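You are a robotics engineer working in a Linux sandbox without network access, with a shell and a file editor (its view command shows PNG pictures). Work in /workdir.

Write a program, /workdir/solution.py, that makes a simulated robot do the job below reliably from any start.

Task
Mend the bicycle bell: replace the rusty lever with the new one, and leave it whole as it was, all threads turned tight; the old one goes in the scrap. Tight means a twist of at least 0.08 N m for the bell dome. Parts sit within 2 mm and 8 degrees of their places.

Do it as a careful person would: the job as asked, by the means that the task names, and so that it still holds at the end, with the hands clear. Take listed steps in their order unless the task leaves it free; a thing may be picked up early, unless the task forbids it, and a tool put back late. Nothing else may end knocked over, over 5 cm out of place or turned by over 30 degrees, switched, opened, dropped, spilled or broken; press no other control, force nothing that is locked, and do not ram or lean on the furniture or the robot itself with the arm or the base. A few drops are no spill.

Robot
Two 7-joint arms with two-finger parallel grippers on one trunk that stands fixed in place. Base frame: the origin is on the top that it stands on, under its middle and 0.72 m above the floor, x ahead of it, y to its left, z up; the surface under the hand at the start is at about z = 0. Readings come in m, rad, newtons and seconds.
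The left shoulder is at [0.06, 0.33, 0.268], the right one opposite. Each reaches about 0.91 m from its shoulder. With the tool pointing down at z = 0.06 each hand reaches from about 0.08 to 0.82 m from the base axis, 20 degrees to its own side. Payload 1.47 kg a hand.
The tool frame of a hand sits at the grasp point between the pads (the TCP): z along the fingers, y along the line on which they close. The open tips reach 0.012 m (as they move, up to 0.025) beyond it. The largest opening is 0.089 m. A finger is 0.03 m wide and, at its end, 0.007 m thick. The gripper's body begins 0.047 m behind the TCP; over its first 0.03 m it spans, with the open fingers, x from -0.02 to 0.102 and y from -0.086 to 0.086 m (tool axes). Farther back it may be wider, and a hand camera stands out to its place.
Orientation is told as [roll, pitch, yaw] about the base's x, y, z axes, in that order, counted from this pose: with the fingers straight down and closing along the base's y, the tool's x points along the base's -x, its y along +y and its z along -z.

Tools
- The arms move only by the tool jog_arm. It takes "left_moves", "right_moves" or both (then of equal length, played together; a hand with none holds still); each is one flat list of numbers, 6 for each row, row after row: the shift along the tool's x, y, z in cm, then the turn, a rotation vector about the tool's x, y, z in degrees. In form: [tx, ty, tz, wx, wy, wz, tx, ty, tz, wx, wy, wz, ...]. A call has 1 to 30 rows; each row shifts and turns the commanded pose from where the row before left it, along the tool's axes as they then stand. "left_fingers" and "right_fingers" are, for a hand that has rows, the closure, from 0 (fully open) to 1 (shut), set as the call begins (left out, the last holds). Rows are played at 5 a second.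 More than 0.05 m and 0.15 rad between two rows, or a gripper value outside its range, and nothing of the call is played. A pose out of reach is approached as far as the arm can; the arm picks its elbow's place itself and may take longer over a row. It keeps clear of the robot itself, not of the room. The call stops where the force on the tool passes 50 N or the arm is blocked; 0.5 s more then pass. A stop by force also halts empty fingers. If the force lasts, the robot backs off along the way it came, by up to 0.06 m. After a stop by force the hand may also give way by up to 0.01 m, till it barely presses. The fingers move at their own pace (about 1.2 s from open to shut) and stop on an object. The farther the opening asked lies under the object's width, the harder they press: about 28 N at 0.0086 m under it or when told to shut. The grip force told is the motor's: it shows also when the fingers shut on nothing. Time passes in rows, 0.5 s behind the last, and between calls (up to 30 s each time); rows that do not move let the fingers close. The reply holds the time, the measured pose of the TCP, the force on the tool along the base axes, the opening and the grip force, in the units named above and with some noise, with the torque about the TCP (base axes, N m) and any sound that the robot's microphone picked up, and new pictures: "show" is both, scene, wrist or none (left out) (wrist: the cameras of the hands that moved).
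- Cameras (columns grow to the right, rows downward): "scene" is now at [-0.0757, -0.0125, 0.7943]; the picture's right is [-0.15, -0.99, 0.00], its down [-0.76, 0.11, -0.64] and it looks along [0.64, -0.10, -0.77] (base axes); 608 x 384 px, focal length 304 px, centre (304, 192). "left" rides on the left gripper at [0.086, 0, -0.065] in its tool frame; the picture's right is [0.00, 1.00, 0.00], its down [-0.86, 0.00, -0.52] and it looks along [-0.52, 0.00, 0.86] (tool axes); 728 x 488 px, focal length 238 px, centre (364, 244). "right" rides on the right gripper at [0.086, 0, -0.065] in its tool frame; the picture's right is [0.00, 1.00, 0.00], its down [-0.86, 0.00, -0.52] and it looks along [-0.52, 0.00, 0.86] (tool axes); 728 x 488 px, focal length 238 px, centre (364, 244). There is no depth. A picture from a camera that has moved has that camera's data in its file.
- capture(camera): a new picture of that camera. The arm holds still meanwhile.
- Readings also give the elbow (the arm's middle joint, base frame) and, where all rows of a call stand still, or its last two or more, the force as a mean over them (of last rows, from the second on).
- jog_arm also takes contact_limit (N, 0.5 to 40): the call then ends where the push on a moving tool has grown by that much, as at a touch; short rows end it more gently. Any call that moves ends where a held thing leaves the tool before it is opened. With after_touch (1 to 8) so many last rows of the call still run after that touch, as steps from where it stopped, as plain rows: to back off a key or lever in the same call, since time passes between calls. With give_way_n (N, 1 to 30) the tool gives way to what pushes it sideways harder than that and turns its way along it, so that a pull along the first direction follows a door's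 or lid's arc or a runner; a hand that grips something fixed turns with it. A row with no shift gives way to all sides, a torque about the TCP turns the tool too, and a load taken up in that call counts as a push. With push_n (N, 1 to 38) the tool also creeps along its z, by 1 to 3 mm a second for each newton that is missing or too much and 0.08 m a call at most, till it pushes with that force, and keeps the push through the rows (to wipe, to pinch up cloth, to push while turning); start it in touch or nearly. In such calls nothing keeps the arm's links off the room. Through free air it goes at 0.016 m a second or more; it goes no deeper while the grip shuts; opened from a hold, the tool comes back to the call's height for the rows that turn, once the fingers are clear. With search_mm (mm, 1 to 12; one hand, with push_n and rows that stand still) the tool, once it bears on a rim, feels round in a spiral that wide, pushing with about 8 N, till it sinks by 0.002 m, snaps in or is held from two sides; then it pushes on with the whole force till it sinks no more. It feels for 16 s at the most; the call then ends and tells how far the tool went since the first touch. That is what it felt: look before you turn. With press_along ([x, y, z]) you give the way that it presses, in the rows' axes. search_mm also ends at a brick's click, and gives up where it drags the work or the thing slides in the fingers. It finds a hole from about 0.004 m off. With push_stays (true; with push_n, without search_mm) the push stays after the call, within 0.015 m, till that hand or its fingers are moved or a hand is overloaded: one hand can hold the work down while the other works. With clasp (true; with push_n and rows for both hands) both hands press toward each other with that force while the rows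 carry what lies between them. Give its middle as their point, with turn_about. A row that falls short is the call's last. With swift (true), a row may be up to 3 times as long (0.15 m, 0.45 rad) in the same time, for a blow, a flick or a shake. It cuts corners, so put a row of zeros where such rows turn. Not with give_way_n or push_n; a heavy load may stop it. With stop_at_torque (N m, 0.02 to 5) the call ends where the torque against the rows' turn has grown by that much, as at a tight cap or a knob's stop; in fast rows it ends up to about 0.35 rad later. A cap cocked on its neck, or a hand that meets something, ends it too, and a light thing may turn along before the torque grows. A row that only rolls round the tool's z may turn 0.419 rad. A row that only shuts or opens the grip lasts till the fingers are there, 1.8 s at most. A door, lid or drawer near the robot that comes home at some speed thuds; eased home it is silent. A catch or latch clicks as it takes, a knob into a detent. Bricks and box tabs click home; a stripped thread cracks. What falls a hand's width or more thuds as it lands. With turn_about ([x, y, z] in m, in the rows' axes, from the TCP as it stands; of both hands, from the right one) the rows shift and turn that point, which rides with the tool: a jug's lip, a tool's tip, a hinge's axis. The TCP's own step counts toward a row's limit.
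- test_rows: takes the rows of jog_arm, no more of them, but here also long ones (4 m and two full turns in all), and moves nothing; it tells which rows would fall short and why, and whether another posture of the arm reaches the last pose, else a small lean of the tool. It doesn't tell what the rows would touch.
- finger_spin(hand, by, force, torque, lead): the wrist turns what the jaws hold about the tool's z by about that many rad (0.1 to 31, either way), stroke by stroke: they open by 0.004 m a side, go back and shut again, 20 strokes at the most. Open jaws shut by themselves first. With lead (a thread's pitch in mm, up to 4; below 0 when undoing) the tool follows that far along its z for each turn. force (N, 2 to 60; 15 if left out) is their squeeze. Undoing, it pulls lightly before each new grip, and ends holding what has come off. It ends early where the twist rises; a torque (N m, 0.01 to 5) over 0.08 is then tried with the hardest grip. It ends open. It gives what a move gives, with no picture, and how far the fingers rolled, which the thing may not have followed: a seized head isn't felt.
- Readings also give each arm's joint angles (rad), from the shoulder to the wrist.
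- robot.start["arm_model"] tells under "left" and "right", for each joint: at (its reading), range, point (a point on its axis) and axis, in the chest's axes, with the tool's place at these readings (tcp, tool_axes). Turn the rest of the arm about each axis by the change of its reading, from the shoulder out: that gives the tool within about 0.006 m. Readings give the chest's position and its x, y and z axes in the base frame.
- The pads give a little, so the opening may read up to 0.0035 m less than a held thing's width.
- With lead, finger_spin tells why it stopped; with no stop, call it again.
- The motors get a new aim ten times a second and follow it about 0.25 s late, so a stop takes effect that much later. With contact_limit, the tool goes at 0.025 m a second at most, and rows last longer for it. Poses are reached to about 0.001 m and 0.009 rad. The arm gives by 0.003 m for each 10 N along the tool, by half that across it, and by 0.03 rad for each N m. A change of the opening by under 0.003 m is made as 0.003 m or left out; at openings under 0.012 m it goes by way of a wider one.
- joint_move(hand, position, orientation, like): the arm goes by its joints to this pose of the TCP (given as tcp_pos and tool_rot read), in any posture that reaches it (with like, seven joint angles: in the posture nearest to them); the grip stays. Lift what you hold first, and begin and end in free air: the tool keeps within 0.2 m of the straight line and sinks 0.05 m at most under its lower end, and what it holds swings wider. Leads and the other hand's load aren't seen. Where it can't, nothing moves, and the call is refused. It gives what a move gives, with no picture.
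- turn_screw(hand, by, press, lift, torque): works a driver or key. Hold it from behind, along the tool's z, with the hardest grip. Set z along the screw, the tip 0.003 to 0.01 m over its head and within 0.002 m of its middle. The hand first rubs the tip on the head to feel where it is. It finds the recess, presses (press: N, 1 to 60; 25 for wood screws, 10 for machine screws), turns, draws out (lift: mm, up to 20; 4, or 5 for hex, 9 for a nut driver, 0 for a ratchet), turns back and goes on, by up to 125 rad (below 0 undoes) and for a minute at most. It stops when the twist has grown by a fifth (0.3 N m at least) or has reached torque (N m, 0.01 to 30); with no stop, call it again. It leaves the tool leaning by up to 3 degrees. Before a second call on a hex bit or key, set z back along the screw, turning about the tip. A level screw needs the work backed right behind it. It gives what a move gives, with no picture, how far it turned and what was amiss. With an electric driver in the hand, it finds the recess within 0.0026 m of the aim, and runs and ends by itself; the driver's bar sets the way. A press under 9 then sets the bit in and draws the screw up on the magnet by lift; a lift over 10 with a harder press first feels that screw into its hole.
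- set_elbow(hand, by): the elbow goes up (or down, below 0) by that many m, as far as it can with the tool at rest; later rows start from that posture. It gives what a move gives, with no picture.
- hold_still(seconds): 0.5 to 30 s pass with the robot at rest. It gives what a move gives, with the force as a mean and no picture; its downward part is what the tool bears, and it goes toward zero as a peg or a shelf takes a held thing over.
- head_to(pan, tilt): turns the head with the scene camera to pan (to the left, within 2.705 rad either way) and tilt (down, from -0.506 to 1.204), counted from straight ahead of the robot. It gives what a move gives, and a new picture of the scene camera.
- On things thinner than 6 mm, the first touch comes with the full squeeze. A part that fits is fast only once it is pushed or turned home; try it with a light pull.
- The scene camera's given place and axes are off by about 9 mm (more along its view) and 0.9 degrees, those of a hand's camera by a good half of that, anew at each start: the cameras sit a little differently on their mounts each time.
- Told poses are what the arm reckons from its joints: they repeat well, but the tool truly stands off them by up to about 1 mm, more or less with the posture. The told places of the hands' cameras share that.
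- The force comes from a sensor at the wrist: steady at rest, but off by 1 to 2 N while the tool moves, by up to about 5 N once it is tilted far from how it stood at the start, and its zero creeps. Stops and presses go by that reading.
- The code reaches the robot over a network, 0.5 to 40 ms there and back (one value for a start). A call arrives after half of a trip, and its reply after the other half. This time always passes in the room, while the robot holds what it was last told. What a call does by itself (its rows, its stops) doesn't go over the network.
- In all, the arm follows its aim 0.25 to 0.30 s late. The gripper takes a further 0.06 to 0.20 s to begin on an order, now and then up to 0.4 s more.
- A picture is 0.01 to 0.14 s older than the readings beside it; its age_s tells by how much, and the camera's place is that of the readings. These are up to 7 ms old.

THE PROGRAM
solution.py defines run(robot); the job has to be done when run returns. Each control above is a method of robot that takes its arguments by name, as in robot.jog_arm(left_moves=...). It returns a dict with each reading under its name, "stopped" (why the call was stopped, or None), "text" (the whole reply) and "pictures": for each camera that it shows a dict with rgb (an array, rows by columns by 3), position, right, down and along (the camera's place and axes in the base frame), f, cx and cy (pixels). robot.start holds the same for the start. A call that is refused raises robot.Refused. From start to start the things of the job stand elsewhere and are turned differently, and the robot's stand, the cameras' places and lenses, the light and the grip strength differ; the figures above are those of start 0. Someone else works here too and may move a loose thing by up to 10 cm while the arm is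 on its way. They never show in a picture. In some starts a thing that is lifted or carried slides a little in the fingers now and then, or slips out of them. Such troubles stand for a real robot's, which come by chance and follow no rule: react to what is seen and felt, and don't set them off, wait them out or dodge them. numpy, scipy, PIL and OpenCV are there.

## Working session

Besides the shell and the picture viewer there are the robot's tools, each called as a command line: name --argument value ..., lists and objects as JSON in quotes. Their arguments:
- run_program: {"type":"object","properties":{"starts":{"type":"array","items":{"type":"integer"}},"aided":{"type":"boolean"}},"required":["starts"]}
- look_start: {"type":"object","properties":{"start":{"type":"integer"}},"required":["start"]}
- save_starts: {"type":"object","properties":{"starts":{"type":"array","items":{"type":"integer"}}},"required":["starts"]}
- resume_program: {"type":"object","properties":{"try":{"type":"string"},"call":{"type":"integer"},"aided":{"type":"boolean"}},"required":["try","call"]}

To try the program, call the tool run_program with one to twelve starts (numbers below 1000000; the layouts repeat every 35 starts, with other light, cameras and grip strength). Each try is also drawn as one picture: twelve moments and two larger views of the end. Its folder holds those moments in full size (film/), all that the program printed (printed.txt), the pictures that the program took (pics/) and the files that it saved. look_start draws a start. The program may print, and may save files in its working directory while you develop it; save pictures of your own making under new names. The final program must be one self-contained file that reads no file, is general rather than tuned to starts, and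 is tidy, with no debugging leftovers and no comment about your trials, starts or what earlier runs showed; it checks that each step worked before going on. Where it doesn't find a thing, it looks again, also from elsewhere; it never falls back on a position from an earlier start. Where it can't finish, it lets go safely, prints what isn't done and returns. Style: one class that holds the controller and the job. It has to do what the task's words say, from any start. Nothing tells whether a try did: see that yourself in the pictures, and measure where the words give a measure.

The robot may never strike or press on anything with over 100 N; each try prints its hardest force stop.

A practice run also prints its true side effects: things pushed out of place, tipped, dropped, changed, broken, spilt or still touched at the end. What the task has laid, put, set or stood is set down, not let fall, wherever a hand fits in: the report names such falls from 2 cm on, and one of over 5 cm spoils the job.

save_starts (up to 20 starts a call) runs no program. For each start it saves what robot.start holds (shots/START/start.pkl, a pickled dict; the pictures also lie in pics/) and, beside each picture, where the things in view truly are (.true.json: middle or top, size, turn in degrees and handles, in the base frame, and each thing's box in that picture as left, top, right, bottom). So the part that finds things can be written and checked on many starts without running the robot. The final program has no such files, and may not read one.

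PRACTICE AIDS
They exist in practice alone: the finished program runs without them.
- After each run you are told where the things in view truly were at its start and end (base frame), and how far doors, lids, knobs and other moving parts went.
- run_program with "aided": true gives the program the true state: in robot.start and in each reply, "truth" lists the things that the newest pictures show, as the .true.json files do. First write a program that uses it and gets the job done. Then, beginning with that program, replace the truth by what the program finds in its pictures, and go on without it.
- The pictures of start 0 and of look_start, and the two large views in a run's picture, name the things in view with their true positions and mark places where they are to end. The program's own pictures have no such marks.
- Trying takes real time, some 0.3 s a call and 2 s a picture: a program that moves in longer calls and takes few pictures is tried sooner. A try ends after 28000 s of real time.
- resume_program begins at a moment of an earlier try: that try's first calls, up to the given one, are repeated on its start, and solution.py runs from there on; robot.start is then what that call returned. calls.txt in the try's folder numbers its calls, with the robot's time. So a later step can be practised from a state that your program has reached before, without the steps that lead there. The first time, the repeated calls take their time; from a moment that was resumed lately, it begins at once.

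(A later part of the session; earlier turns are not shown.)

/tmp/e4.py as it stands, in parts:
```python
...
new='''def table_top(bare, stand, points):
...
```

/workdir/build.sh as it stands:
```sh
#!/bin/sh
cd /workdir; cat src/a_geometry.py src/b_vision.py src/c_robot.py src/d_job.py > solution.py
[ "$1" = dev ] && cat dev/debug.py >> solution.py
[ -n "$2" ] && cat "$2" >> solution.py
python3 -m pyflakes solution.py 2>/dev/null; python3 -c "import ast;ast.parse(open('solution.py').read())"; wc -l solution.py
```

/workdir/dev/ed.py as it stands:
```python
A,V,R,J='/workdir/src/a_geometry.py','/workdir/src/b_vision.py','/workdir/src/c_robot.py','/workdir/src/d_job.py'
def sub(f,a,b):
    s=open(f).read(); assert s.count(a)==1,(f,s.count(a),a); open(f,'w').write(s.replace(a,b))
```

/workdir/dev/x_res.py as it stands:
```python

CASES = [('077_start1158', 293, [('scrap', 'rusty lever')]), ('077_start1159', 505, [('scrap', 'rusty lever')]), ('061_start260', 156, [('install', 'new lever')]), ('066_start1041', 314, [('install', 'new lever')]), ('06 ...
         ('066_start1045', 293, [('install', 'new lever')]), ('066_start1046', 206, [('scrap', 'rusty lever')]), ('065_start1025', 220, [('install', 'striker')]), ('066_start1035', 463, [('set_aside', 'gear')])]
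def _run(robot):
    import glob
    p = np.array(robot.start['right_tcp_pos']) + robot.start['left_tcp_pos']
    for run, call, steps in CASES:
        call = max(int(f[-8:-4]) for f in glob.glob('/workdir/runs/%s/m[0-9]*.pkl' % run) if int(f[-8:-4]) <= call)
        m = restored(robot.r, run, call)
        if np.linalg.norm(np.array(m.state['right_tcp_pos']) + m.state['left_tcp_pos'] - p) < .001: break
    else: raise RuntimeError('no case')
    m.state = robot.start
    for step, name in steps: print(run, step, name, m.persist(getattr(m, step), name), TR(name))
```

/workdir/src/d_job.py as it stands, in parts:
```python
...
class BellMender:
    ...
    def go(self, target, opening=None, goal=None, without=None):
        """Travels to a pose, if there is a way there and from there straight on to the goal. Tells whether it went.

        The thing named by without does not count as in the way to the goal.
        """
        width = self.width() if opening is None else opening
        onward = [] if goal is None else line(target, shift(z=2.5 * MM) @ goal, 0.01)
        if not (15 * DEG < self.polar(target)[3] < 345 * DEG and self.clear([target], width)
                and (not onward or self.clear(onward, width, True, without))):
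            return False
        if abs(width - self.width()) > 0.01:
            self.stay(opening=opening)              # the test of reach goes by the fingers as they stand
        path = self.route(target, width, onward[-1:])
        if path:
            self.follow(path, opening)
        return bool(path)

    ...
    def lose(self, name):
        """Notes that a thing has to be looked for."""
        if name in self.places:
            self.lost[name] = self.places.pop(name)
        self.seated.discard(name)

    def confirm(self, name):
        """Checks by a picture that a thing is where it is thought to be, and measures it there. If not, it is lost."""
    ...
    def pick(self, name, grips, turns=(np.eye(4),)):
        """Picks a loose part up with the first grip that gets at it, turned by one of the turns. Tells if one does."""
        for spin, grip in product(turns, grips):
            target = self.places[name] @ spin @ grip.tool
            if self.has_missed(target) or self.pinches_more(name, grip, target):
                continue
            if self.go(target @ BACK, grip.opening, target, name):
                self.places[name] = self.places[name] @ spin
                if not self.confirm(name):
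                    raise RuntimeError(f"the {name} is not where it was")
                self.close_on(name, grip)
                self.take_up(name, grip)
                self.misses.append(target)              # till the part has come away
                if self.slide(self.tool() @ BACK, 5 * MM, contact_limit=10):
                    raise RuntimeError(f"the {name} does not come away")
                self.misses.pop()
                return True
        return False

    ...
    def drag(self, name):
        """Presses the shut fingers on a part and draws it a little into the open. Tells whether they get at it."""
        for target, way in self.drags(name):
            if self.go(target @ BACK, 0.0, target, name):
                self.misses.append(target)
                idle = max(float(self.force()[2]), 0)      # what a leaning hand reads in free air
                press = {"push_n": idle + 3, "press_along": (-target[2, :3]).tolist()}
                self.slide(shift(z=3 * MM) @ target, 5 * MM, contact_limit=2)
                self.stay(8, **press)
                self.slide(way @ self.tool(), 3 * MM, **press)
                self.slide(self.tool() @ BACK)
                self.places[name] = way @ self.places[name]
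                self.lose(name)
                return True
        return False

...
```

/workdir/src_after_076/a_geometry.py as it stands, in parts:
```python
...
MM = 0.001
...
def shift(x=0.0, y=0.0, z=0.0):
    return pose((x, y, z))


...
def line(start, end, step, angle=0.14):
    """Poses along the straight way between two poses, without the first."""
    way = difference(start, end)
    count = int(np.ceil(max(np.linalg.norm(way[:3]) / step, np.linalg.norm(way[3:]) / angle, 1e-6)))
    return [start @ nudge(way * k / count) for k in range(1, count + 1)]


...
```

View /workdir/runs/078_start1158/film.png

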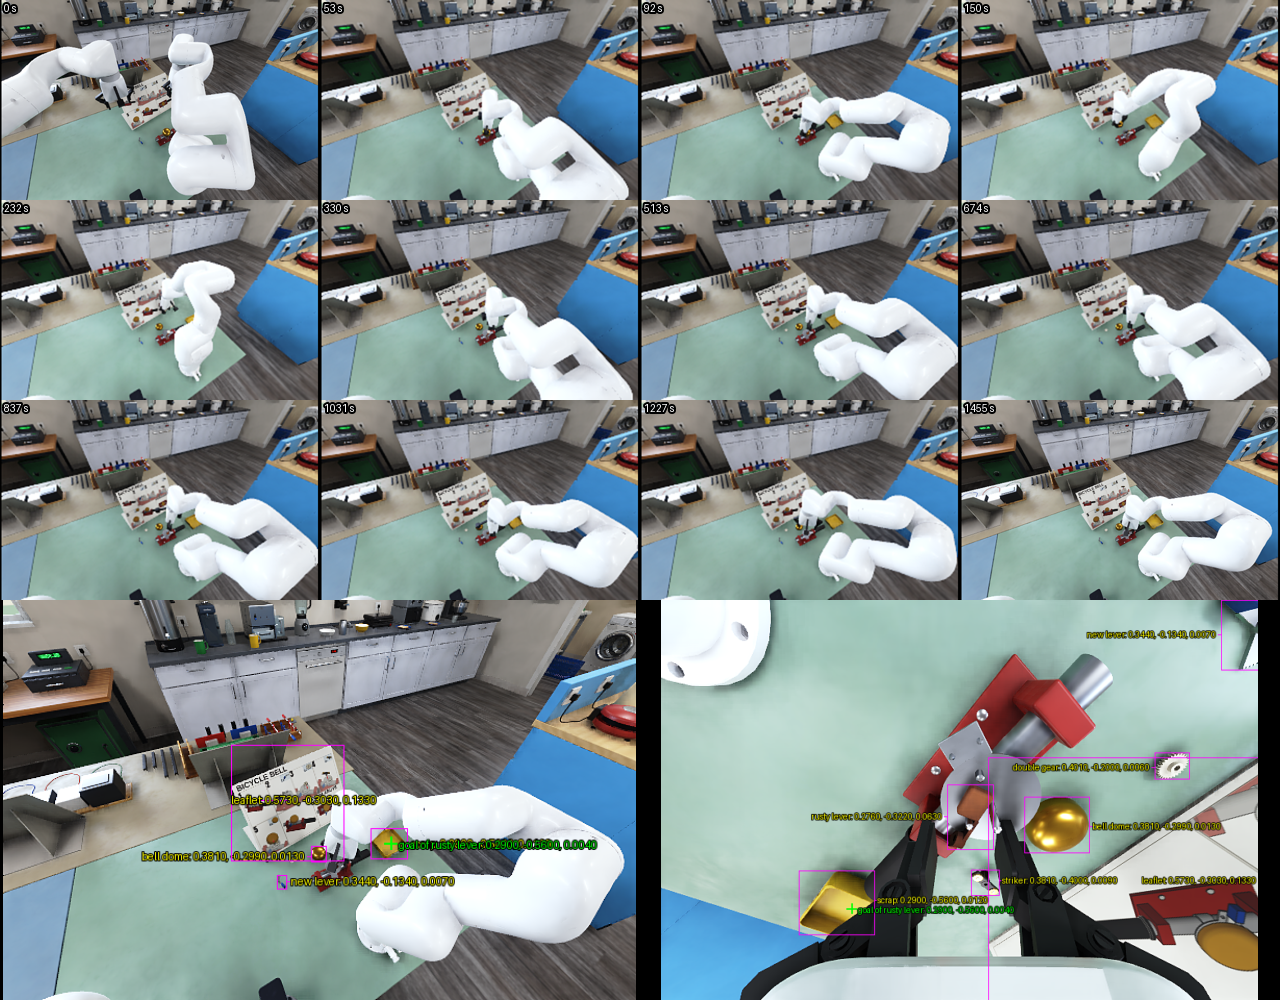

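```bash
cd /workdir && grep -A3 "CLOSE_ON" runs/078_start1158/log.txt | grep "contact_limit" | cut -c1-150; grep -n "def loose_grips" -A48 src/c_robot.py; sed -n 1,140p src/a_geometry.py
```

```text
 335  474.2       . r jog_a 6 {'contact_limit': 4} (290.7 -328.6 88.2 y-30.6 t0.3) F [-1.2  0.4  1.9] Tz 0.0 w52.0 el 53 stopped in row 6 (right hand)
 381  550.6       . r jog_a 7 {'contact_limit': 4} (275.4 -327.0 88.2 y67.6 t0.2) F [-1.4 -0.6  1.9] Tz 0.02 w54.1 el 39 stopped in row 7 (right hand)
 410  601.1       . r jog_a 7 {'contact_limit': 4} (284.7 -324.7 88.3 y-32.0 t0.1) F [-1.6  0.9  2.4] Tz -0.01 w52.0 el 79 stopped in row 7 (right han
 456  678.6       . r jog_a 6 {'contact_limit': 4} (273.4 -333.7 87.7 y67.9 t0.0) F [-1.4  0.5  2.6] Tz 0.02 w53.2 el 34 stopped in row 6 (right hand)
 502  749.1       . r jog_a 7 {'contact_limit': 4} (291.4 -326.8 88.4 y150.9 t0.0) F [-1.6  0.6  1.9] Tz 0.0 w52.0 el 8 stopped in row 7 (right hand):
 530  798.7       . r jog_a 6 {'contact_limit': 4} (274.4 -318.0 88.5 y-31.7 t0.2) F [-1.   0.5  2.6] Tz -0.02 w52.0 el 66 stopped in row 6 (right han
 579  880.9       . r jog_a 6 {'contact_limit': 4} (275.7 -327.4 88.3 y-110.9 t0.2) F [-1.5  0.4  2.3] Tz 0.0 w53.2 el 63 stopped in row 6 (right hand
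 610  940.6       . r jog_a 6 {'contact_limit': 4} (270.1 -331.2 86.1 y50.0 t0.1) F [-1.9  0.2  2.8] Tz 0.03 w63.2 el 54 stopped in row 6 (right hand)
 659 1025.4       . r jog_a 6 {'contact_limit': 4} (271.5 -333.8 81.9 y-112.8 t0.1) F [-1.   0.6  0.4] Tz 0.01 w52.9 el 43  
 710 1121.1       . r jog_a 6 {'contact_limit': 4} (285.1 -325.7 90.5 y-50.8 t0.3) F [-1.9  0.7  2.1] Tz 0.02 w36.4 el 48 stopped in row 6 (right hand
 757 1198.2       . r jog_a 7 {'contact_limit': 4} (282.0 -322.0 86.5 y169.3 t0.1) F [-1.9  1.2  2.6] Tz 0.04 w62.1 el 33 stopped in row 7 (right hand
 787 1252.2       . r jog_a 7 {'contact_limit': 4} (269.8 -318.9 86.3 y169.8 t0.2) F [-1.9  1.5  3.3] Tz 0.03 w62.1 el 47 stopped in row 7 (right hand
 817 1305.6       . r jog_a 7 {'contact_limit': 4} (269.4 -331.1 86.2 y-131.0 t0.1) F [-1.6  1.4  2.3] Tz 0.03 w63.2 el 2 stopped in row 7 (right hand
 870 1397.1       . r jog_a 6 {'contact_limit': 4} (272.6 -334.1 79.7 y-110.1 t57.9) F [ 1.6  1.  -0.9] Tz 0.17 w52.9 el 59  
 900 1454.9       . r jog_a 7 {'contact_limit': 4} (286.5 -328.7 90.4 y-49.5 t0.1) F [-1.2  0.8  2.6] Tz 0.01 w37.2 el 72 stopped in row 7 (right hand
291:def loose_grips(name, place):
292-    """The grips, in a part's axes, that take it however it lies.
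293-
294-    Those come first that can set it down most upright, and those last that just close on its outermost points.
295-    """
296-    lean, corners = lean_of(place[2, :3]), apply(place, corners_of(SHAPES[name]))
297-    facing = place @ turn(z=np.arctan2(-lean[0], lean[1]) * (PARTS[name].period == 0))
298-    firm = [apply(facing @ spin, np.array(ends) * MM)
299-            for spin in spins(name) if spin[0, 0] > -0.1 for ends in PARTS[name].pinches]
300-    rough = [span_of(corners, at(yaw=yaw)[:3, 0]) for yaw in range(0, 180, 20)]
301-    for pinches in (firm, rough):
302-        rated = sorted((grip for ends in pinches for grip in pinch_grips(name, place, ends)), key=lambda grip: grip[0])
303-        yield from (grip_of(tool, width, pinches is firm) for _, tool, width in rated)
304-
305-
306-def presses(name, place):
307-    """Tool poses with the shut fingertips on top of one piece of a part and off the rest; the most upright first."""
308-    pieces = [apply(place, piece.corners) for piece in SHAPES[name]]
309-    tops = np.unique([piece[piece[:, 2] > piece[:, 2].max() - MM].mean(0).round(3) for piece in pieces], axis=0)
310-    tip, hand = np.array(box((-10, 10), (-4, 4), (0,))) * MM + [0, 0, tip_reach(0)], hand_points(0)
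311-    for lean, heading, yaw in product((0, 15, 30, 45, 60), range(0, 360, 30), range(0, 360, 30)):
312-        tool = at(yaw=heading) @ turn(y=lean * DEG) @ at(yaw=yaw) @ DOWN
313-        corners = apply(tool, tip)
314-        lowest = corners[corners[:, 2] < corners[:, 2].min() + MM].mean(0)
315-        for top in sorted(tops, key=lambda top: -top[2]) if lean or not heading else ():
316-            target = pose(top - lowest) @ tool
317-            if gap(apply(shift(z=MM + 8 * MM * np.sin(lean * DEG)) @ target, hand), SHAPES[name], place, MM) > 0:
318-                yield target
"""Mends a bicycle bell: opens it, swaps the rusty lever for the new one and closes it tight again.

The things are known by their shapes and found by fitting these to the pictures. Poses are 4 x 4
matrices in the base frame; lengths are in m, but shapes and grips are written down in mm.
"""
from collections import namedtuple
from itertools import product
from types import SimpleNamespace

import cv2
import numpy as np
from scipy.spatial import ConvexHull
from scipy.spatial.transform import Rotation

MM = 0.001
DEG = np.pi / 180


# ---------------------------------------------------------------- poses

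def pose(position=(0, 0, 0), rotation=None):
    matrix = np.eye(4)
    matrix[:3, 3] = position
    if rotation is not None:
        matrix[:3, :3] = rotation
    return matrix


def shift(x=0.0, y=0.0, z=0.0):
    return pose((x, y, z))


def turn(x=0.0, y=0.0, z=0.0):
    return pose(rotation=Rotation.from_rotvec([x, y, z]).as_matrix())


def at(x=0.0, y=0.0, z=0.0, yaw=0.0):
    """An upright pose from mm and degrees."""
    return shift(x * MM, y * MM, z * MM) @ turn(z=yaw * DEG)


def nudge(numbers):
    """A pose from a shift and a rotation vector."""
    return shift(*numbers[:3]) @ turn(*numbers[3:6])


def inverse(matrix):
    return np.linalg.inv(matrix)


def apply(matrix, points):
    return np.asarray(points) @ matrix[:3, :3].T + matrix[:3, 3]


def difference(a, b):
    """The shift and the rotation vector, in the axes of pose a, that lead to pose b."""
    step = inverse(a) @ b
    return np.append(step[:3, 3], Rotation.from_matrix(step[:3, :3]).as_rotvec())


def distance(a, b):
    """How far two poses are apart, seen from above."""
    return np.linalg.norm(a[:2, 3] - b[:2, 3])


def yaw_of(matrix):
    return np.arctan2(matrix[1, 0], matrix[0, 0])


def tilt_of(matrix):
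    return np.arccos(np.clip(matrix[2, 2], -1, 1))


def lean_of(axis):
    """The shortest turn from straight up to a unit vector, as a rotation vector."""
    heading = np.arctan2(axis[1], axis[0])
    return np.arccos(np.clip(axis[2], -1, 1)) * np.array([-np.sin(heading), np.cos(heading), 0])


def wrap(angle, period=2 * np.pi):
    return (angle + period / 2) % period - period / 2


def line(start, end, step, angle=0.14):
    """Poses along the straight way between two poses, without the first."""
    way = difference(start, end)
    count = int(np.ceil(max(np.linalg.norm(way[:3]) / step, np.linalg.norm(way[3:]) / angle, 1e-6)))
    return [start @ nudge(way * k / count) for k in range(1, count + 1)]


DOWN = turn(y=np.pi)


# ---------------------------------------------------------------- shapes

Solid = namedtuple("Solid", "colour corners planes")


def solid(colour, corners, place=np.eye(4)):
    """A convex piece of one colour."""
    corners = apply(place, np.array(corners, float) * MM)
    return Solid(colour, corners, np.unique(ConvexHull(corners).equations.round(7), axis=0))


def box(xs, ys, zs):
    return list(product(xs, ys, zs))


# Applied to the eight corners of a box, this gives points all over it.
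FILL = np.array([np.prod(box((1 - a, a), (1 - b, b), (1 - c, c)), axis=1)
                 for a, b, c in product(np.linspace(0, 1, 6), repeat=3)])


def block(xs, ys, zs, bevel):
    """Corners of a box with bevelled edges."""
    inner = [(low + bevel, high - bevel) for low, high in (xs, ys, zs)]
    return box(xs, inner[1], inner[2]) + box(inner[0], ys, inner[2]) + box(inner[0], inner[1], zs)


def lathe(profile, x=0.0, y=0.0):
    """Corners of a body of revolution about an upright axis, from (radius, height) pairs."""
    angles = np.linspace(0, 2 * np.pi, 36 if profile[0][0] > 8 else 20, endpoint=False)
    return [(x + r * np.cos(a), y + r * np.sin(a), z) for r, z in profile for a in angles]


def disc(radius, bottom, top, x=0.0, y=0.0):
    return lathe([(radius, bottom), (radius, top)], x, y)


def rod(radius, start, end, height):
    """Corners of a level cylinder along x."""
    return [(z, y, x + height) for x, y, z in disc(radius, start, end)]


def corners_of(solids):
    return np.concatenate([piece.corners for piece in solids])


def middle_of(solids, place):
    """Upright axes in the middle of a body."""
```

```bash
cd /workdir && sed -n 140,230p src/a_geometry.py; sed -n 1,290p src/c_robot.py
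```

```text
    """Upright axes in the middle of a body."""
    corners = apply(place, corners_of(solids))
    return pose((corners.min(0) + corners.max(0)) / 2)


def bottom_of(solids, place):
    return apply(place, corners_of(solids))[:, 2].min()


def stances(solids, up, level, step=15):
    """The poses, turned by so many degrees each, in which a body rests on a level with one of its directions up."""
    rest = turn(*-lean_of(np.divide(up, np.linalg.norm(up))))
    return [shift(z=level - bottom_of(solids, rest)) @ at(yaw=yaw) @ rest for yaw in range(0, 360, step)]


def entry(piece, origin, rays):
    """How far along each ray a solid begins; infinite where the ray misses it."""
    height = piece.planes[:, :3] @ origin + piece.planes[:, 3]
    slope = rays @ piece.planes[:, :3].T
    reach = -height / np.where(np.abs(slope) < 1e-12, 1e-12, slope)
    near = np.where(slope < 0, reach, 0).max(1)
    far = np.where(slope >= 0, reach, np.inf).min(1)
    return np.where(near < far, near, np.inf)


def gap(points, solids, place, far=0.1):
    """A lower bound of the distance between some points and a body, told up to far."""
    local, least = apply(inverse(place), points), far
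    for piece in solids:
        near = ((local > piece.corners.min(0) - far) & (local < piece.corners.max(0) + far)).all(1)
        least = (local[near] @ piece.planes[:, :3].T + piece.planes[:, 3]).max(1).min(initial=least)
    return least


def lever(pad, top, sides):
    """A lever about its pivot, with the thumb pad along x. Its top may look unlike its sides."""
    pieces = [solid(pad, block((18.2, 36), (-3.45, 3.45), (0, 14), 1.25))]
    for colour, arm, hub in ((sides, (0, 2.45), (0, 6.05)), (top, (2.45, 2.5), (6.05, 6.1))):
        pieces += [solid(colour, disc(4.95, *hub)), solid(colour, box((0, 20), (-3.5, 3.5), arm)),
                   solid(colour, box((0,), (-3, 3), arm) + box((22.3,), (-4.7, 4.7), arm), at(yaw=135))]
    return pieces + [solid("steel", disc(2.1, 6.1, 6.15))]


def pin(height, place):
    return solid("chrome", lathe([(2, 0), (2, height - 1), (1.1, height)]), place)


# The places of the parts in the stand.
POST, PIVOT, AXLE = at(z=66), at(-9.06, -17.13, 66, -110), at(15.28, -3.18, 66, 164)
CAP = at(z=71.3, yaw=-110)
HUNG = at(6, 0, 64.7) @ turn(y=65 * DEG)        # a dropped dome that has caught on the post by its rim

DOME = lathe([(29, 0), (29, 10), (27.5, 13.9), (22, 20.5), (12, 24.8), (2, 25.3)])
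RACK = [solid("red", box((-68, 68), (-34, 34), (0, 5.8))),
        solid("red", box((-63.5, -48.7), (-16.6, 16.6), (3, 53.8))),
        solid("red", box((48.7, 63.5), (-16.6, 16.6), (3, 53.8))),
        solid("steel", rod(11.1, -81, 64, 38.7)),
        solid("black", rod(15, 64, 150, 38.7))]
BASE = [solid("steel", disc(28.25, -0.5, 0), POST),
        solid("steel", box((0, 22.9), (-10.4, 10.4), (-0.5, 0)), PIVOT),
        pin(25.1, POST), pin(8, PIVOT), pin(10.4, AXLE)]
TRAY_WALLS = [box((55,), (-43, 43), (0, 24)) + box((52,), (-48, 48), (0, 24)),
              box((-48, 48), (50,), (0, 24)) + box((-53, 53), (47,), (0, 24))]

# The first solid of each thing has the colour by which it is looked for.
SHAPES = {
    "stand": RACK + BASE,
    "bell": [solid("gold", DOME, CAP), *RACK, *BASE],
    "dome": [solid("gold", DOME)],
    "striker": [solid("black", box((-21.9, 21.9), (-4.95, 4.95), (13.6, 16.4))),
                solid("gold", disc(5.6, 16.7, 18.35, 16.1)),
                solid("gold", disc(5.6, 16.7, 18.35, -16.1)),
                solid("black", disc(5.6, 13.6, 17.3)),
                solid("hole", disc(2.1, 17.3, 17.35)),
                solid("black", disc(4.9, 0, 13.6))],
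    "gear": [solid("cream", disc(10.6, 6, 8.5)),
             solid("cream", disc(4.45, 0, 12.1)),
             solid("hole", disc(2.1, 12.1, 12.15)),
             solid("hole", disc(2.1, -0.05, 0))],
    "rusty lever": lever("rust", "rust", "rust"),
    "new lever": lever("blue", "chrome", "steel"),
    "tray": [solid("gold", box((-55, 55), (-43, 43), (0, 4)) + box((-48, 48), (-50, 50), (0, 4))),
             *(solid("gold", wall, at(yaw=yaw)) for wall, yaw in product(TRAY_WALLS, (0, 180)))],
    "leaflet": [solid("cream", FILL @ (box((-210, 210), (-97, 97), (4,)) + box((-210, 210), (55, 65), (265,))))],
}

# Room that is kept round the thin post, which could pass between the points that stand for the hand.
GUARD = [solid("steel", disc(10, 66, 91))]


# ---------------------------------------------------------------- the table top

CELL = 0.01
CELLS = np.stack(np.meshgrid(np.arange(-0.2, 1.1, CELL), np.arange(-1, 1, CELL), indexing="ij"), -1)


def leaflet_likeness(views, place):
    """How well a pose explains the pictures: the face is pale with red drawings, and hides the table."""
    x, z = np.meshgrid(np.arange(-0.2, 0.21, 0.01), np.arange(0.01, 0.26, 0.01))
    face = apply(place, np.stack([x, -0.097 + 0.57 * z, z], -1))
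    pale, red, table = (np.any([shows(view, colour, face) for view in views], 0).mean()
                        for colour in ("cream", "red", "table"))
    return pale * min(red / 0.01, 1) * (1 - table) ** 4


def find_leaflet(views, bare, stand):
    """The pose of the leaflet that faces the stand, by its footprint in the bare table; None if it is not seen."""
    grid = np.stack(np.meshgrid(*[np.arange(-28, 29) * CELL] * 2, indexing="ij"), -1)
    best, found = 0.08, None
    for yaw in np.arange(0, 360, 3) * DEG:
        x, y = np.moveaxis(grid @ turn(z=yaw)[:2, :2], -1, 0)
        front, depth = np.abs(x) < 0.21, np.abs(y + 0.047) < 0.05
        zones = (front & depth, front & (np.abs(y + 0.112) < 0.015), depth & (np.abs(np.abs(x) - 0.225) < 0.015))
        under, before, beside = (cv2.filter2D(bare.astype(np.float32), -1, zone / zone.sum()) for zone in zones)
        x, y = np.moveaxis((stand[:2, 3] - CELLS) @ turn(z=yaw)[:2, :2], -1, 0)
        scores = (1 - under) ** 2 * before * (0.5 + beside) / 1.5 * (np.abs(x) < -1.5 * y) * (np.hypot(x, y) < 0.6)
        for row, column in np.argwhere((scores == cv2.dilate(scores, np.ones((15, 15)))) & (scores > 0.25)):
            place = shift(*CELLS[row, column], stand[2, 3]) @ turn(z=yaw)
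            score = scores[row, column] * leaflet_likeness(views, place)
            if score > best:
                best, found = score, place
    if found is None:
        return None
    fits = [fit(views, SHAPES["leaflet"], found @ at(x), (20, 5, 0, 0, 0, 2), reaches=(20, 10, 5, 3))
            for x in (0, -25, 25)]
    return max(fits, key=lambda result: result[1])[0]


def table_top(bare, stand, points):
    """The bare table round the stand, which glare may split into patches, and the lines round it and some points."""
    labels = cv2.connectedComponents(cv2.morphologyEx(bare.astype(np.uint8), cv2.MORPH_OPEN, np.ones((3, 3))))[1]
    near = labels[(labels > 0) & (np.linalg.norm(CELLS - stand[:2, 3], axis=-1) < 0.35)]
    patches = np.isin(labels, near) & (np.bincount(labels.ravel())[labels] > 150)
    return patches, ConvexHull(np.vstack([CELLS[patches], stand[:2, 3], points])).equations


def is_littered(view, spot, bodies):
    """Whether a picture shows something on the table round a spot, other than the bodies."""
    grid = np.array([(x, y, 0) for x, y in product(range(-44, 45, 2), repeat=2) if np.hypot(x, y) < 45])
    points = apply(spot, grid * MM)
    pixels = project(view, points)
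    hidden = cv2.dilate(paint(view, [*bodies, *view.covers], (0, 0), view.size), np.ones((9, 9)))
    seen = inside(view, pixels)
    column, row = pixels[seen].round().astype(int).T
    return np.sum((hidden[row, column] == 0) & ~shows(view, "table", points[seen])) > 30


# ---------------------------------------------------------------- the robot's shape

HANDS = ("left", "right")
WIDEST = 0.089
FINGER = 15 * MM
UPPER_ARM, FOREARM, WRIST_BACK, WRIST_SIDE = 0.298, 0.351, 0.247, 0.076
PALM = box((-33, 33), (-55, 55), (-58, -45))


def tip_reach(opening):
    """How far the fingertips stand out beyond the TCP."""
    return np.interp(opening, [0, 0.008, 0.02, 0.04, 0.058, 0.07, WIDEST],
                     [24.6, 25.5, 25.7, 24.6, 21.9, 19.1, 12.6]) * MM


def finger_corners(opening, slack=0.0):
    """The eight corners, in mm and tool axes, of each finger and of its linkage."""
    half, tip, side = opening / 2 / MM - slack, tip_reach(opening) / MM + slack, FINGER / MM + slack
    finger = ((half, half + 7 + 2 * slack, tip), (half, half + 14 + 2 * slack, tip - 45))
    linkage = ((half, half + 22, tip - 45), (0, 55 + 0.7 * half, -70))
    return [[(x, sign * y, z) for x in (-side, side) for inner, outer, z in levels for y in (inner, outer)]
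            for levels in (finger, linkage) for sign in (-1, 1)]


def hand_points(opening):
    """Points that fill the fingers, the gripper's body and its camera, in tool axes."""
    body = box((-58, 40), (-70, 70), (-85, -170))
    camera = [(x, y, z) for front, z in ((82, -47), (120, -95)) for x in (-20, front) for y in (-45, 45)]
    return np.concatenate([FILL @ corners for corners in [*finger_corners(opening), body, camera]]) * MM


def arm_points(shoulder, tool):
    """Points along an arm with its elbow up, from the shoulder to the gripper; None beyond its reach."""
    back = tool[:3, 3] - WRIST_BACK * tool[:3, 2]
    away = (back - shoulder) * [1, 1, 0]
    away -= (away @ tool[:3, 2]) * tool[:3, 2]
    wrist = back - WRIST_SIDE * away / np.linalg.norm(away)
    length = np.linalg.norm(wrist - shoulder)
    if not 0.14 < length < 0.635:
        return None
    along = (wrist - shoulder) / length
    upward = np.array([0, 0, 1]) - along[2] * along
    share = (UPPER_ARM ** 2 + length ** 2 - FOREARM ** 2) / (2 * length)
    elbow = shoulder + share * along + np.sqrt(UPPER_ARM ** 2 - share ** 2) * upward / np.linalg.norm(upward)
    joints = [shoulder, elbow, wrist, back, (back + tool[:3, 3]) / 2]
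    return np.concatenate([np.linspace(a, b, 8) for a, b in zip(joints, joints[1:])])


def wrist_stretched(arm, tool):
    """Whether the hand leans out so far that it comes in line with the forearm, where the wrist flips over."""
    away, forearm = tool[:2, 3] - arm[0, :2], (arm[15] - arm[8]) / FOREARM
    radius = np.linalg.norm(away)
    return (forearm @ tool[:3, 2] > np.cos(24 * DEG)
            or tool[:2, 2] @ away / radius > np.sin(np.interp(radius, [0.55, 0.8], [33, 47]) * DEG))


def to_polar(shoulder, tool):
    """A tool pose as radius, azimuth and height about a shoulder, twist, roll and pitch.

    The twist runs from 0 to a full turn, as the last joint does, which cannot pass 0.
    """
    x, y = tool[:2, 3] - shoulder[:2]
    azimuth = np.arctan2(y, x)
    local = turn(z=-azimuth) @ tool @ DOWN
    lean = lean_of(local[:3, 2])
    twist = yaw_of(turn(*-lean) @ local) % (2 * np.pi)
    return np.array([np.hypot(x, y), azimuth, tool[2, 3], twist, *apply(turn(z=-twist), lean)[:2]])


def from_polar(shoulder, radius, azimuth, height, twist, *lean):
    return shift(*shoulder[:2], height) @ turn(z=azimuth) @ shift(radius) @ turn(z=twist) @ turn(*lean) @ DOWN


def sweep(start, end, height, bowed):
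    """Polar poses in small steps at a height from over one to over another.

    If bowed, the way is higher in its middle and nearer to an easy reach, and the hand is upright there.
    """
    change, lean = end - start, max(np.hypot(*start[4:]), np.hypot(*end[4:]))
    shifts = (np.hypot(change[0], change[1] * max(start[0], end[0])) + 0.4 * bowed) / 0.03
    turns = (abs(change[1] + change[3]) + np.hypot(*change[4:]) + np.pi * lean * bowed) / 0.12
    places = np.linspace(start, end, int(max(shifts, turns)) + 2)
    arch = np.sin(np.linspace(0, np.pi, len(places))) * bowed
    places[:, 0] += arch * np.clip(0.45 - places[:, 0], -0.1, 0.1)
    places[:, 2] = height + 0.07 * arch
    places[:, 4:] *= 1 - arch[:, None]
    return places


def outward(lean, twist):
    """The roll and the pitch with which the fingers point away from the shoulder."""
    return apply(turn(z=-twist), (0, -lean, 0))[:2]


# ---------------------------------------------------------------- the parts of the bell

# seat: its pose in the stand; tips: where the fingertips take it; width: the opening that holds it;
# pin: how high over its seat it meets its pin; period: the turn after which it looks the same, 0 if round;
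# pinches: pairs of points by which it can be held.
Part = namedtuple("Part", "seat tips width pin period pinches")

# tool: the tool's pose in the part; width: the opening expected on the part; least: the least that counts as a hold;
# opening, shut: the openings that are asked for to come at the part and to hold it.
Grip = namedtuple("Grip", "tool width least opening shut")

LEVER = Part(PIVOT, at(30, 0, 4.3), 7 * MM, 8 * MM, 360 * DEG,
             [((28, -3.5, 7), (28, 3.5, 7)), ((28, -3.5, 13), (28, 3.5, 13)), ((28, 0, 0), (28, 0, 14)),
              ((36, 0, 7), (-19.1, 12.4, 1.2))])
PARTS = {"dome": Part(CAP, at(z=2.8), 57 * MM, 6 * MM, 0, [((0, -28.5, 5), (0, 28.5, 5))]),
         "striker": Part(POST, at(-6, 0, 11.3, 180), 10.8 * MM, 24.9 * MM, 180 * DEG,
                         [((0, -5.4, 12), (0, 5.4, 12)), ((-21.9, 0, 14.5), (21.9, 0, 14.5))]),
         "gear": Part(AXLE, at(-4, 0, 4), 19.6 * MM, 10.4 * MM, 0, [((0, -9.8, 7.2), (0, 9.8, 7.2))]),
         "rusty lever": LEVER,
         "new lever": LEVER}

# The directions in a thing that may point up when it lies at rest.
UP, UNDER = (0, 0, 1), (0, 0, -1)
LEVER_RESTS = [UP, (0, 1, 0), (-0.31, -0.95, 0), (0.29, 0, -0.96), (0, -0.56, -0.83)]
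RESTS = {"dome": [UP, UNDER],
         "striker": [UP, UNDER, (0, 1, 0.11), (-0.63, 0, 0.78)],
         "gear": [UP, UNDER, (0.68, 0, 0.73), (1, 0, 0)],
         "rusty lever": LEVER_RESTS,
         "new lever": LEVER_RESTS,
         "tray": [UP]}

DOME_TOP = 96.6 * MM            # over the table
TRAY_FLOOR = 4 * MM
PLAY = 11 * MM                  # by which the fingers open wider than a part
ROOM = {"leaflet": 25 * MM}     # the distance that is kept from a thing, where it is more than usual
ARM_ROOM = 0.07                 # the distance that the middle line of an arm keeps from all things
BACK = shift(z=-0.045)          # from where the tool comes at a loose part
LIFT = 0.035                    # how high a part is carried over where it is to go
HOVER = 0.06                    # how high the tool waits over the bell and the tray
HIGH = 0.33                     # the height that clears everything on the table
STROKE = 45 * DEG               # how far the hand turns to either side as it works the thread
RESERVE = 5 * DEG               # of the thread, left unused before its hard stop
TIGHT = 0.115                   # N m, safely over the 0.08 that is asked
CAUGHT = 0.2                    # N m, at the end of a stroke that should have run freely
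ATTEMPTS = 15                   # for each step of the job


def grip_of(tool, width, firm=True):
    least = width - 3 * MM if firm else 3 * MM
    return Grip(tool, width, least, width + PLAY, max(least - 7 * MM, 0))


def fitting_grips(name):
    """The grips, in a part's axes, with which it goes in and out of the bell; the best first."""
    part, grips = PARTS[name], []
    for yaw, pitch in product((0, np.pi), (0,) if name == "dome" else (0, -6 * DEG, 6 * DEG)):
        tips = part.tips @ turn(z=yaw) @ shift(z=FINGER * abs(np.sin(pitch))) @ DOWN @ turn(y=pitch)
        grips.append(grip_of(tips @ shift(z=-tip_reach(part.width)), part.width))
    return grips


def spins(name):
    """The turns about its axis that leave a part as it is; the smallest first."""
    step = round(PARTS[name].period / DEG) or 30
    return [at(yaw=yaw) for yaw in sorted(range(0, 360, step), key=lambda yaw: abs(wrap(yaw, 360)))]


def turned_like(name, place, other):
    """Of the poses in which a part looks the same, the one that is turned most like another pose."""
    angle, period = difference(place, other)[5], PARTS[name].period
    return place @ turn(z=angle - (wrap(angle, period) if period else 0))


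def gear_end(view, place, side):
    """How far one end of the gear stands out over its wheel, by its dark hole, and how its brightness ripples."""
    lengths, angles = np.meshgrid(np.arange(1.5, 7.5, 0.1), np.arange(0, 360, 5) * DEG, indexing="ij")

    def rings(radius):
        points = np.stack([radius * np.cos(angles), radius * np.sin(angles), 7.25 + side * (1.25 + lengths)], -1)
        pixels = project(view, apply(place, points * MM)).astype(np.float32)
        return cv2.remap(view.rgb, pixels, None, cv2.INTER_CUBIC).mean(2)

    best = (rings(2.8) - rings(1.6)).mean(1).argmax()
    return lengths[best, 0], np.abs(np.fft.rfft(rings(3.9)[best]))[9:11].max() / 36


def gear_is_reversed(views, place):
    """Whether the gear's ends are mixed up in a pose: its pinion is longer than its hub, and has teeth."""
    votes = 0
    for view in views:
        wheel = fit([view], SHAPES["gear"][:1], place, (3, 3, 0, 0, 0, 0))[0]
        sight = apply(inverse(wheel), view.camera[:3, 3])
        side, slant = np.sign(sight[2]), np.arccos(abs(sight[2]) / np.linalg.norm(sight))
        if slant < 55 * DEG:
            length, ripple = gear_end(view, wheel, side)
            votes += side * np.tanh(np.log(ripple / 3 + 1e-6) + (length - 3.9) / 0.43 * (slant > 20 * DEG))
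    return votes > 0


def setting_pitch(name, held, width):
    """The pitch at which the hand sets a part down best, upright and from no height, and how bad that is."""
    pitches = np.arange(-42, 73) * DEG
    ups = np.array([np.sin(pitches), 0 * pitches, -np.cos(pitches)])
    tilts = np.arccos(np.clip(held[:3, 2] @ ups, -1, 1))
    falls = (apply(held, corners_of(SHAPES[name])) @ ups).min(0) - (hand_points(width) @ ups).min(0)
    costs = (tilts + 0.1 * np.abs(pitches)) / DEG + (np.maximum(falls, 0) / (6 * MM)) ** 2
    return pitches[costs.argmin()], costs.min()


def pinch_grips(name, place, ends):
    """Cost, tool pose and width of each grip on two points of a part that keeps off the rest of it and the ground."""
    x, y, z = ends[1] - ends[0]
    width, corners = np.hypot(x, y), apply(place, corners_of(SHAPES[name]))
    if abs(z) > 0.4 * width:
        return
    tip, hand = tip_reach(width), hand_points(width)
    for side, pitch, aside in product((1, -1), (0, 15, -15, 30, -30, -42, 45, 58, 68), (0, 4, -4, 8, -8, 11, -11)):
        tool = pose(ends.mean(0)) @ turn(z=np.arctan2(-side * x, side * y)) @ DOWN @ turn(y=pitch * DEG)
        tool = tool @ shift(aside * MM, 0, -tip)
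        across, _, along = apply(inverse(tool), ends).T
        room = (apply(tool, hand)[:, 2].min() - corners[:, 2].min() - 0.8 * MM) / np.cos(pitch * DEG)
        hold = min(5 * MM, tip + room - along.max())
        tool = tool @ shift(z=along.max() + hold - tip)
        x_off, y_off, depth = apply(inverse(tool), corners).T
        in_the_way = (np.abs(x_off) < FINGER + MM) & (np.abs(y_off) > width / 2 + 2 * MM) & (depth < tip + MM)
        if hold > 1.8 * MM and np.abs(across).max() < 12 * MM and not in_the_way.any():
            cost = setting_pitch(name, inverse(tool) @ place, width)[1] - 2 * hold / MM
            yield cost + 0.1 * abs(pitch) + 0.2 * abs(aside), inverse(place) @ tool, width


def span_of(corners, direction):
    """Where two faces that close along a level direction meet a body, as points straight across from each other."""
    along = corners @ direction
    middle = np.mean([corners[np.abs(along - end) < 0.5 * MM].mean(0) for end in (along.min(), along.max())], 0)
    return middle + np.outer((-0.5, 0.5), direction) * np.ptp(along)
```

```bash
cd /workdir && python3 - <<'E'
exec(open('/workdir/dev/ed.py').read())
sub(J, "line(target, shift(z=2.5 * MM) @ goal, 0.01)", "line(target, shift(z=2.5 * MM) @ goal, 4 * MM)")
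E
awk 'length>120' src/*.py; ./build.sh dev dev/x_res.py
```

```text
1889 solution.py
```

resume_program --try "077_start1158" --call 293 --aided true

```text
start 1158: the program ran to its end; ended at 1542 s after 1007 calls; force stops 0; side effects: none; picture: runs/079_start1158/film.png
truly, at the start (base frame, m): new lever middle [0.344, -0.134, 0.007], turned -54.0 degrees; bell dome middle [0.28, -0.3, 0.084], turned -90.0 degrees; rusty lever middle [0.252, -0.294, 0.073], turned -90.0 degrees; bikebell scrap top [0.29, -0.56, 0.004], turned -90.0 degrees; leaflet middle [0.573, -0.303, 0.133], turned -82.0 degrees; scrap middle [0.29, -0.56, 0.012], turned -90.0 degrees
truly, at the end (base frame, m): new lever middle [0.344, -0.134, 0.007], turned -54.0 degrees; double gear middle [0.401, -0.2, 0.006], turned -71.0 degrees; striker middle [0.381, -0.4, 0.009], turned -12.0 degrees; bell dome middle [0.381, -0.299, 0.013], turned -90.0 degrees; rusty lever middle [0.277, -0.322, 0.063], turned -75.0 degrees; bikebell scrap top [0.29, -0.56, 0.004], turned -90.0 degrees; scrap middle [0.29, -0.56, 0.012], turned -90.0 degrees; leaflet middle [0.573, -0.303, 0.133], turned -82.0 degrees
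Mishap: the rusty lever was not found.
Mishap: the rusty lever was not found.
Mishap: the rusty lever was not found.
CRASH Cap('too many calls')
```

```bash
cd /workdir && grep -v " \. [rl] \|look v" runs/079_start1158/log.txt | cut -c1-170 | head -60; ls runs/079_start1158/pics | head -50 | tr '\n' ' '
```

```text
 293    0.0  SEARCH rusty lever
 309  423.3     clues rusty lever TRUE [0.276, -0.322, 0.063] y-76.0 t90
 309  423.3   INSPECT rusty lever
 326  440.3      recognise [4, 5, 6, 7] 0.68 (284.6 -329.6 70.2 y103.8 t89.6)
 326  440.3    is at (284.6 -329.6 70.2 y103.8 t89.6) tilt 90 mid (275.9 -322.0 63.4 y0.0 t0.0) False TRUE [0.276, -0.322, 0.063] y-76.0 t90
 326  440.3    -> inspect True
 326  440.3   -> search True
 326  440.3  SCRAP rusty lever
 326  440.3   PICK rusty lever
 326  440.3    -> pick False
 326  440.3   TAKE rusty lever
 326  440.3    FETCH rusty lever
 326  440.3     PICK rusty lever
 326  440.3      -> pick False
 326  440.3     DRAG rusty lever
 332  475.5        MOVED rusty lever [0.276, -0.322, 0.063] -78.0 89 -> [0.277, -0.322, 0.063] -75.0 90
 333  481.0      -> drag True
 333  481.0    SEARCH rusty lever
 350  498.9       clues rusty lever 0.37(232.2 -320.5 7.5 y120.0 t16.8) TRUE [0.277, -0.322, 0.063] y-75.0 t90
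 350  498.9     INSPECT rusty lever
 366  516.6        recognise [12, 13, 14, 15] 0.13 (263.6 -293.6 68.3 y156.2 t24.0)
 366  516.6      -> inspect False
 366  516.6     INSPECT rusty lever
 381  533.3        recognise [16, 17, 18, 19] 0.08 (338.2 -338.7 70.2 y97.7 t89.6)
 381  533.3      -> inspect False
 381  533.3     INSPECT rusty lever
 398  551.4        recognise [20, 21, 22, 23] 0.49 (285.7 -329.6 72.4 y-74.0 t70.1)
 398  551.4      -> inspect False
 414  582.8       clues rusty lever TRUE [0.277, -0.322, 0.063] y-75.0 t90
 432  602.2       clues rusty lever 0.38(306.7 -356.1 4.5 y120.0 t90.0) 0.29(294.3 -303.1 12.4 y90.0 t34.0) TRUE [0.277, -0.322, 0.063] y-75.0 t90
 432  602.2     INSPECT rusty lever
 450  624.0        recognise [32, 33, 34, 35] 0.24 (275.2 -275.3 19.2 y94.2 t88.1)
 450  624.0      -> inspect False
 468  650.5       clues rusty lever TRUE [0.277, -0.322, 0.063] y-75.0 t90
 482  666.3       clues rusty lever 0.18(225.2 -338.7 -0.4 y90.0 t0.0) TRUE [0.277, -0.322, 0.063] y-75.0 t90
 499  686.3       clues rusty lever TRUE [0.277, -0.322, 0.063] y-75.0 t90
 499  686.3     -> search False
 499  686.3    USE left
 511  702.1      ~ left hand would fall short: row 11, 12, 13 (row 11: the arm would meet the other arm; short by 0.01 m and 0.105 rad; no clear posture reaches the last 
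 515  708.8      fit stand v50 share 0.91 (280.4 -300.6 -0.5 y-89.7 t0.0) moved [0.5 0.7 -0.1 0.0 0.0 0.0] mount [1.3 5.3 -3.9 -0.0 0.5 0.4] TRUE [0.381, -0.299, 0.013] y
 515  708.8    SEARCH rusty lever
 516  708.8       ~ left hand would fall short: row 1, 2, 3, 10 (row 1: the arm would meet the other arm; short by 0.011 m and 0.0 rad; another posture of the arm reaches
 517  708.8       ~ left hand would fall short: row 1, 2, 3, 15 (row 1: the arm would meet the other arm; short by 0.011 m and 0.0 rad; another posture of the arm reaches
 518  708.8       ~ left hand would fall short: row 1, 2, 3, 4, 5, 6, 7, 8, 9, 10, 11, 12, 13, 14, 15, 16 (row 1: the arm would meet the other arm; short by 0.011 m and 0
 519  708.8       ~ left hand would fall short: row 1, 2, 3, 4, 5, 6, 7, 8, 9, 10, 11, 12, 13, 14, 15, 16, 17, 18, 19, 20, 21, 22, 23 (row 1: the arm would meet the other
 519  708.8       clues rusty lever TRUE [0.277, -0.322, 0.063] y-75.0 t90
 519  708.8     INSPECT rusty lever
 520  708.8        ~ left hand would fall short: row 1, 2, 3, 4, 5, 6, 7, 8, 9, 10, 11, 12, 13, 14, 15 (row 1: the arm would meet the other arm; short by 0.009 m and 0.0 
 521  708.8        ~ left hand would fall short: row 1, 2, 3, 4, 5, 6, 7, 8, 9, 10, 11, 12, 13, 14 (row 1: the arm would meet the other arm; short by 0.009 m and 0.0 rad;
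 522  708.8        ~ left hand would fall short: row 1, 2, 3, 4, 5, 6, 7, 8, 9, 10, 11, 12, 13 (row 1: the arm would meet the other arm; short by 0.009 m and 0.0 rad; ano
 523  708.8        ~ left hand would fall short: row 1, 2, 3, 4, 5, 6, 7, 8, 9, 10, 11, 12, 13 (row 1: the arm would meet the other arm; short by 0.004 m and 0.0 rad; ano
 524  708.8        ~ left hand would fall short: row 1, 2, 3, 4, 5 (row 1: the arm would meet the other arm; short by 0.009 m and 0.0 rad; another posture of the arm reac
 525  708.8        ~ left hand would fall short: row 1, 2, 3, 4, 5 (row 1: the arm would meet the other arm; short by 0.009 m and 0.0 rad; another posture of the arm reac
 526  708.8        ~ left hand would fall short: row 1, 2, 3, 4, 5, 6 (row 1: the arm would meet the other arm; short by 0.009 m and 0.0 rad; another posture of the arm r
 527  708.8        ~ left hand would fall short: row 1, 2, 3, 4, 5, 6, 7, 8, 9, 10, 11, 12, 13, 14, 15, 16, 17, 18 (row 1: the arm would meet the other arm; short by 0.00
 528  708.8        ~ left hand would fall short: row 1, 2, 3, 4, 5, 6, 7, 8, 9, 10, 11, 12, 13, 14, 15, 16, 17, 18 (row 1: the arm would meet the other arm; short by 0.00
 529  708.8        ~ left hand would fall short: row 1, 2, 3, 4, 5, 6, 7, 8, 9, 10, 11, 12, 13, 14, 15, 16, 17 (row 1: the arm would meet the other arm; short by 0.009 m 
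 530  708.8        ~ left hand would fall short: row 1, 2, 3, 4, 5, 6, 7, 8, 9, 10, 11, 12, 13, 14, 15, 16, 17, 18 (row 1: the arm would meet the other arm; short by 0.00
 531  708.8        ~ left hand would fall short: row 1, 2, 3, 4, 5, 6, 7, 8, 9, 10, 11, 12, 13, 14, 15, 16, 17, 18, 19, 20, 21, 22, 23, 24, 25 (row 1: the arm would meet 
 532  708.8        ~ left hand would fall short: row 1, 2, 3, 4, 5, 6, 7, 8, 9, 10, 11, 12, 13, 14, 15, 16, 17, 18, 19, 20, 21, 22, 23, 24, 25 (row 1: the arm would meet 
1002_right.json 1002_right.png 1006_right.json 1006_right.png 1010_right.json 1010_right.png 1014_right.json 1014_right.png 1019_right.json 1019_right.png 1025_right.json 1025_right.png 1028_right.json 1028_right.png 1033_right.json 1033_right.png 1037_right.json 1037_right.png 1043_right.json 1043_right.png 1046_right.json 1046_right.png 1051_right.json 1051_right.png 1055_right.json 1055_right.png 1060_right.json 1060_right.png 1064_right.json 1064_right.png 1069_right.json 1069_right.png 1074_right.json 1074_right.png 1079_right.json 1079_right.png 1084_right.json 1084_right.png 1088_right.json 1088_right.png 1092_right.json 1092_right.png 1096_right.json 1096_right.png 1099_right.json 1099_right.png 1103_right.json 1103_right.png 1106_right.json 1106_right.png 
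```

```bash
cd /workdir && ls runs/079_start1158/pics | grep png | sort -n | head -12 | tr '\n' ' '; python3 - <<'E'
from PIL import Image
import glob,re
fs=sorted(glob.glob('runs/079_start1158/pics/*right.png'),key=lambda f:int(re.findall(r'(\d+)_right',f)[0]))[4:8]
W=Image.new('RGB',(1200,900))
for i,f in enumerate(fs):
    im=Image.open(f).crop((264,110,464,260)).resize((600,450),Image.LANCZOS); W.paste(im,((i%2)*600,(i//2)*450))
W.save('view/w.png')
E
```

```text
334_right.png 337_right.png 341_right.png 345_right.png 350_right.png 353_right.png 358_right.png 362_right.png 368_right.png 380_right.png 384_right.png 388_right.png 
```

View /workdir/view/w.png

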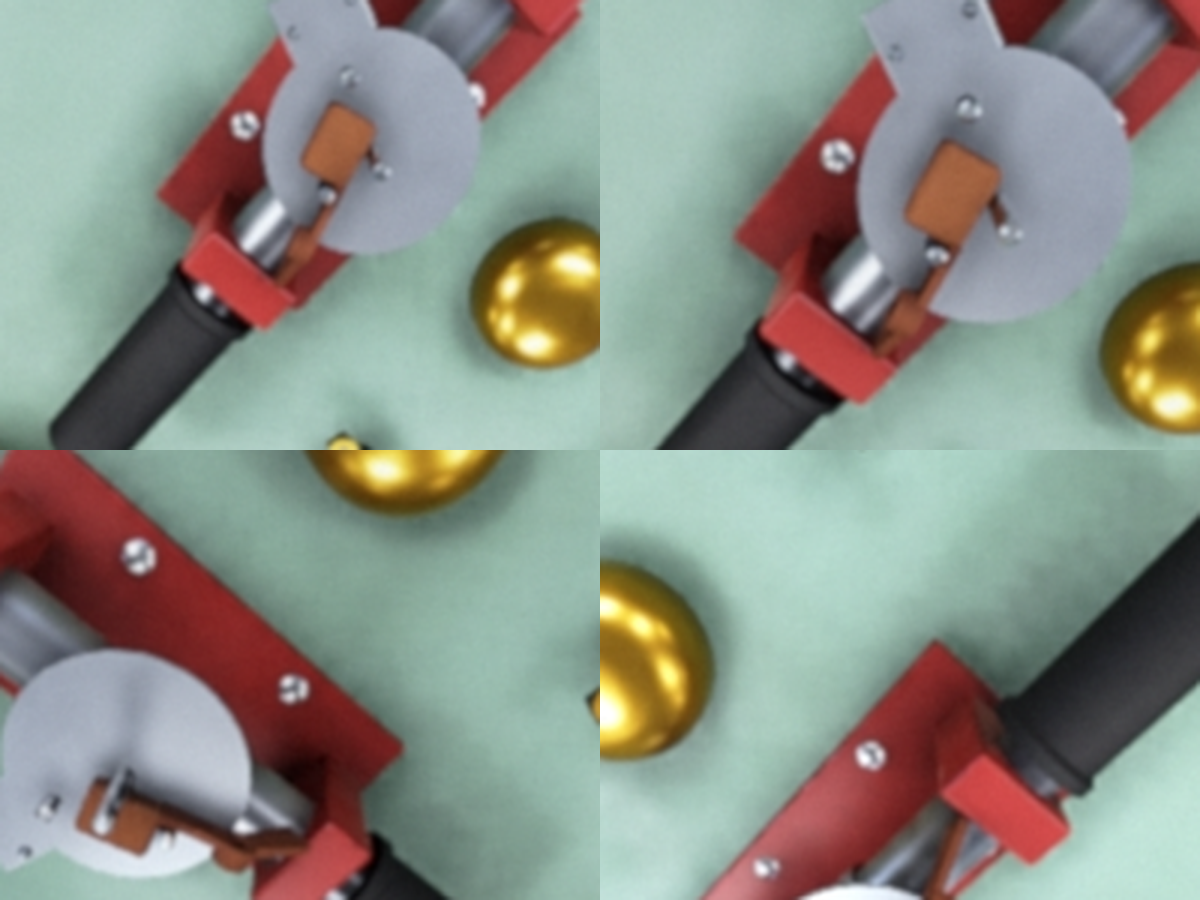

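```bash
cd /workdir && python3 - <<'E'
exec(open('/workdir/dev/ed.py').read())
sub(J, """                self.places[name] = way @ self.places[name]
                self.lose(name)
                return True
""", """                if not self.confirm(name):
                    self.lost[name] = way @ self.lost[name]
                return True
""")
E
awk 'length>120' src/*.py; ./build.sh dev dev/x_res.py; grep -n "LEVER = " -A4 src_after_076/c_robot.py
```

```text
1889 solution.py
165:LEVER = Part(PIVOT, at(30, 0, 4.3), 7 * MM, 8 * MM, 360 * DEG,
166-             [((28, -3.5, 7), (28, 3.5, 7)), ((28, 0, 0), (28, 0, 14)), ((36, 0, 7), (-19.1, 12.4, 1.2)),
167-              ((28, -3.5, 13), (28, 3.5, 13)), ((0, -4.95, 8.6), (0, 4.95, 8.6)),
168-              ((-3.5, -3.5, 8.6), (3.5, 3.5, 8.6)), ((3.5, -3.5, 8.6), (-3.5, 3.5, 8.6))])
169-PARTS = {"dome": Part(CAP, at(z=2.8), 57 * MM, 6 * MM, 0, [((0, -28.5, 5), (0, 28.5, 5))]),
```

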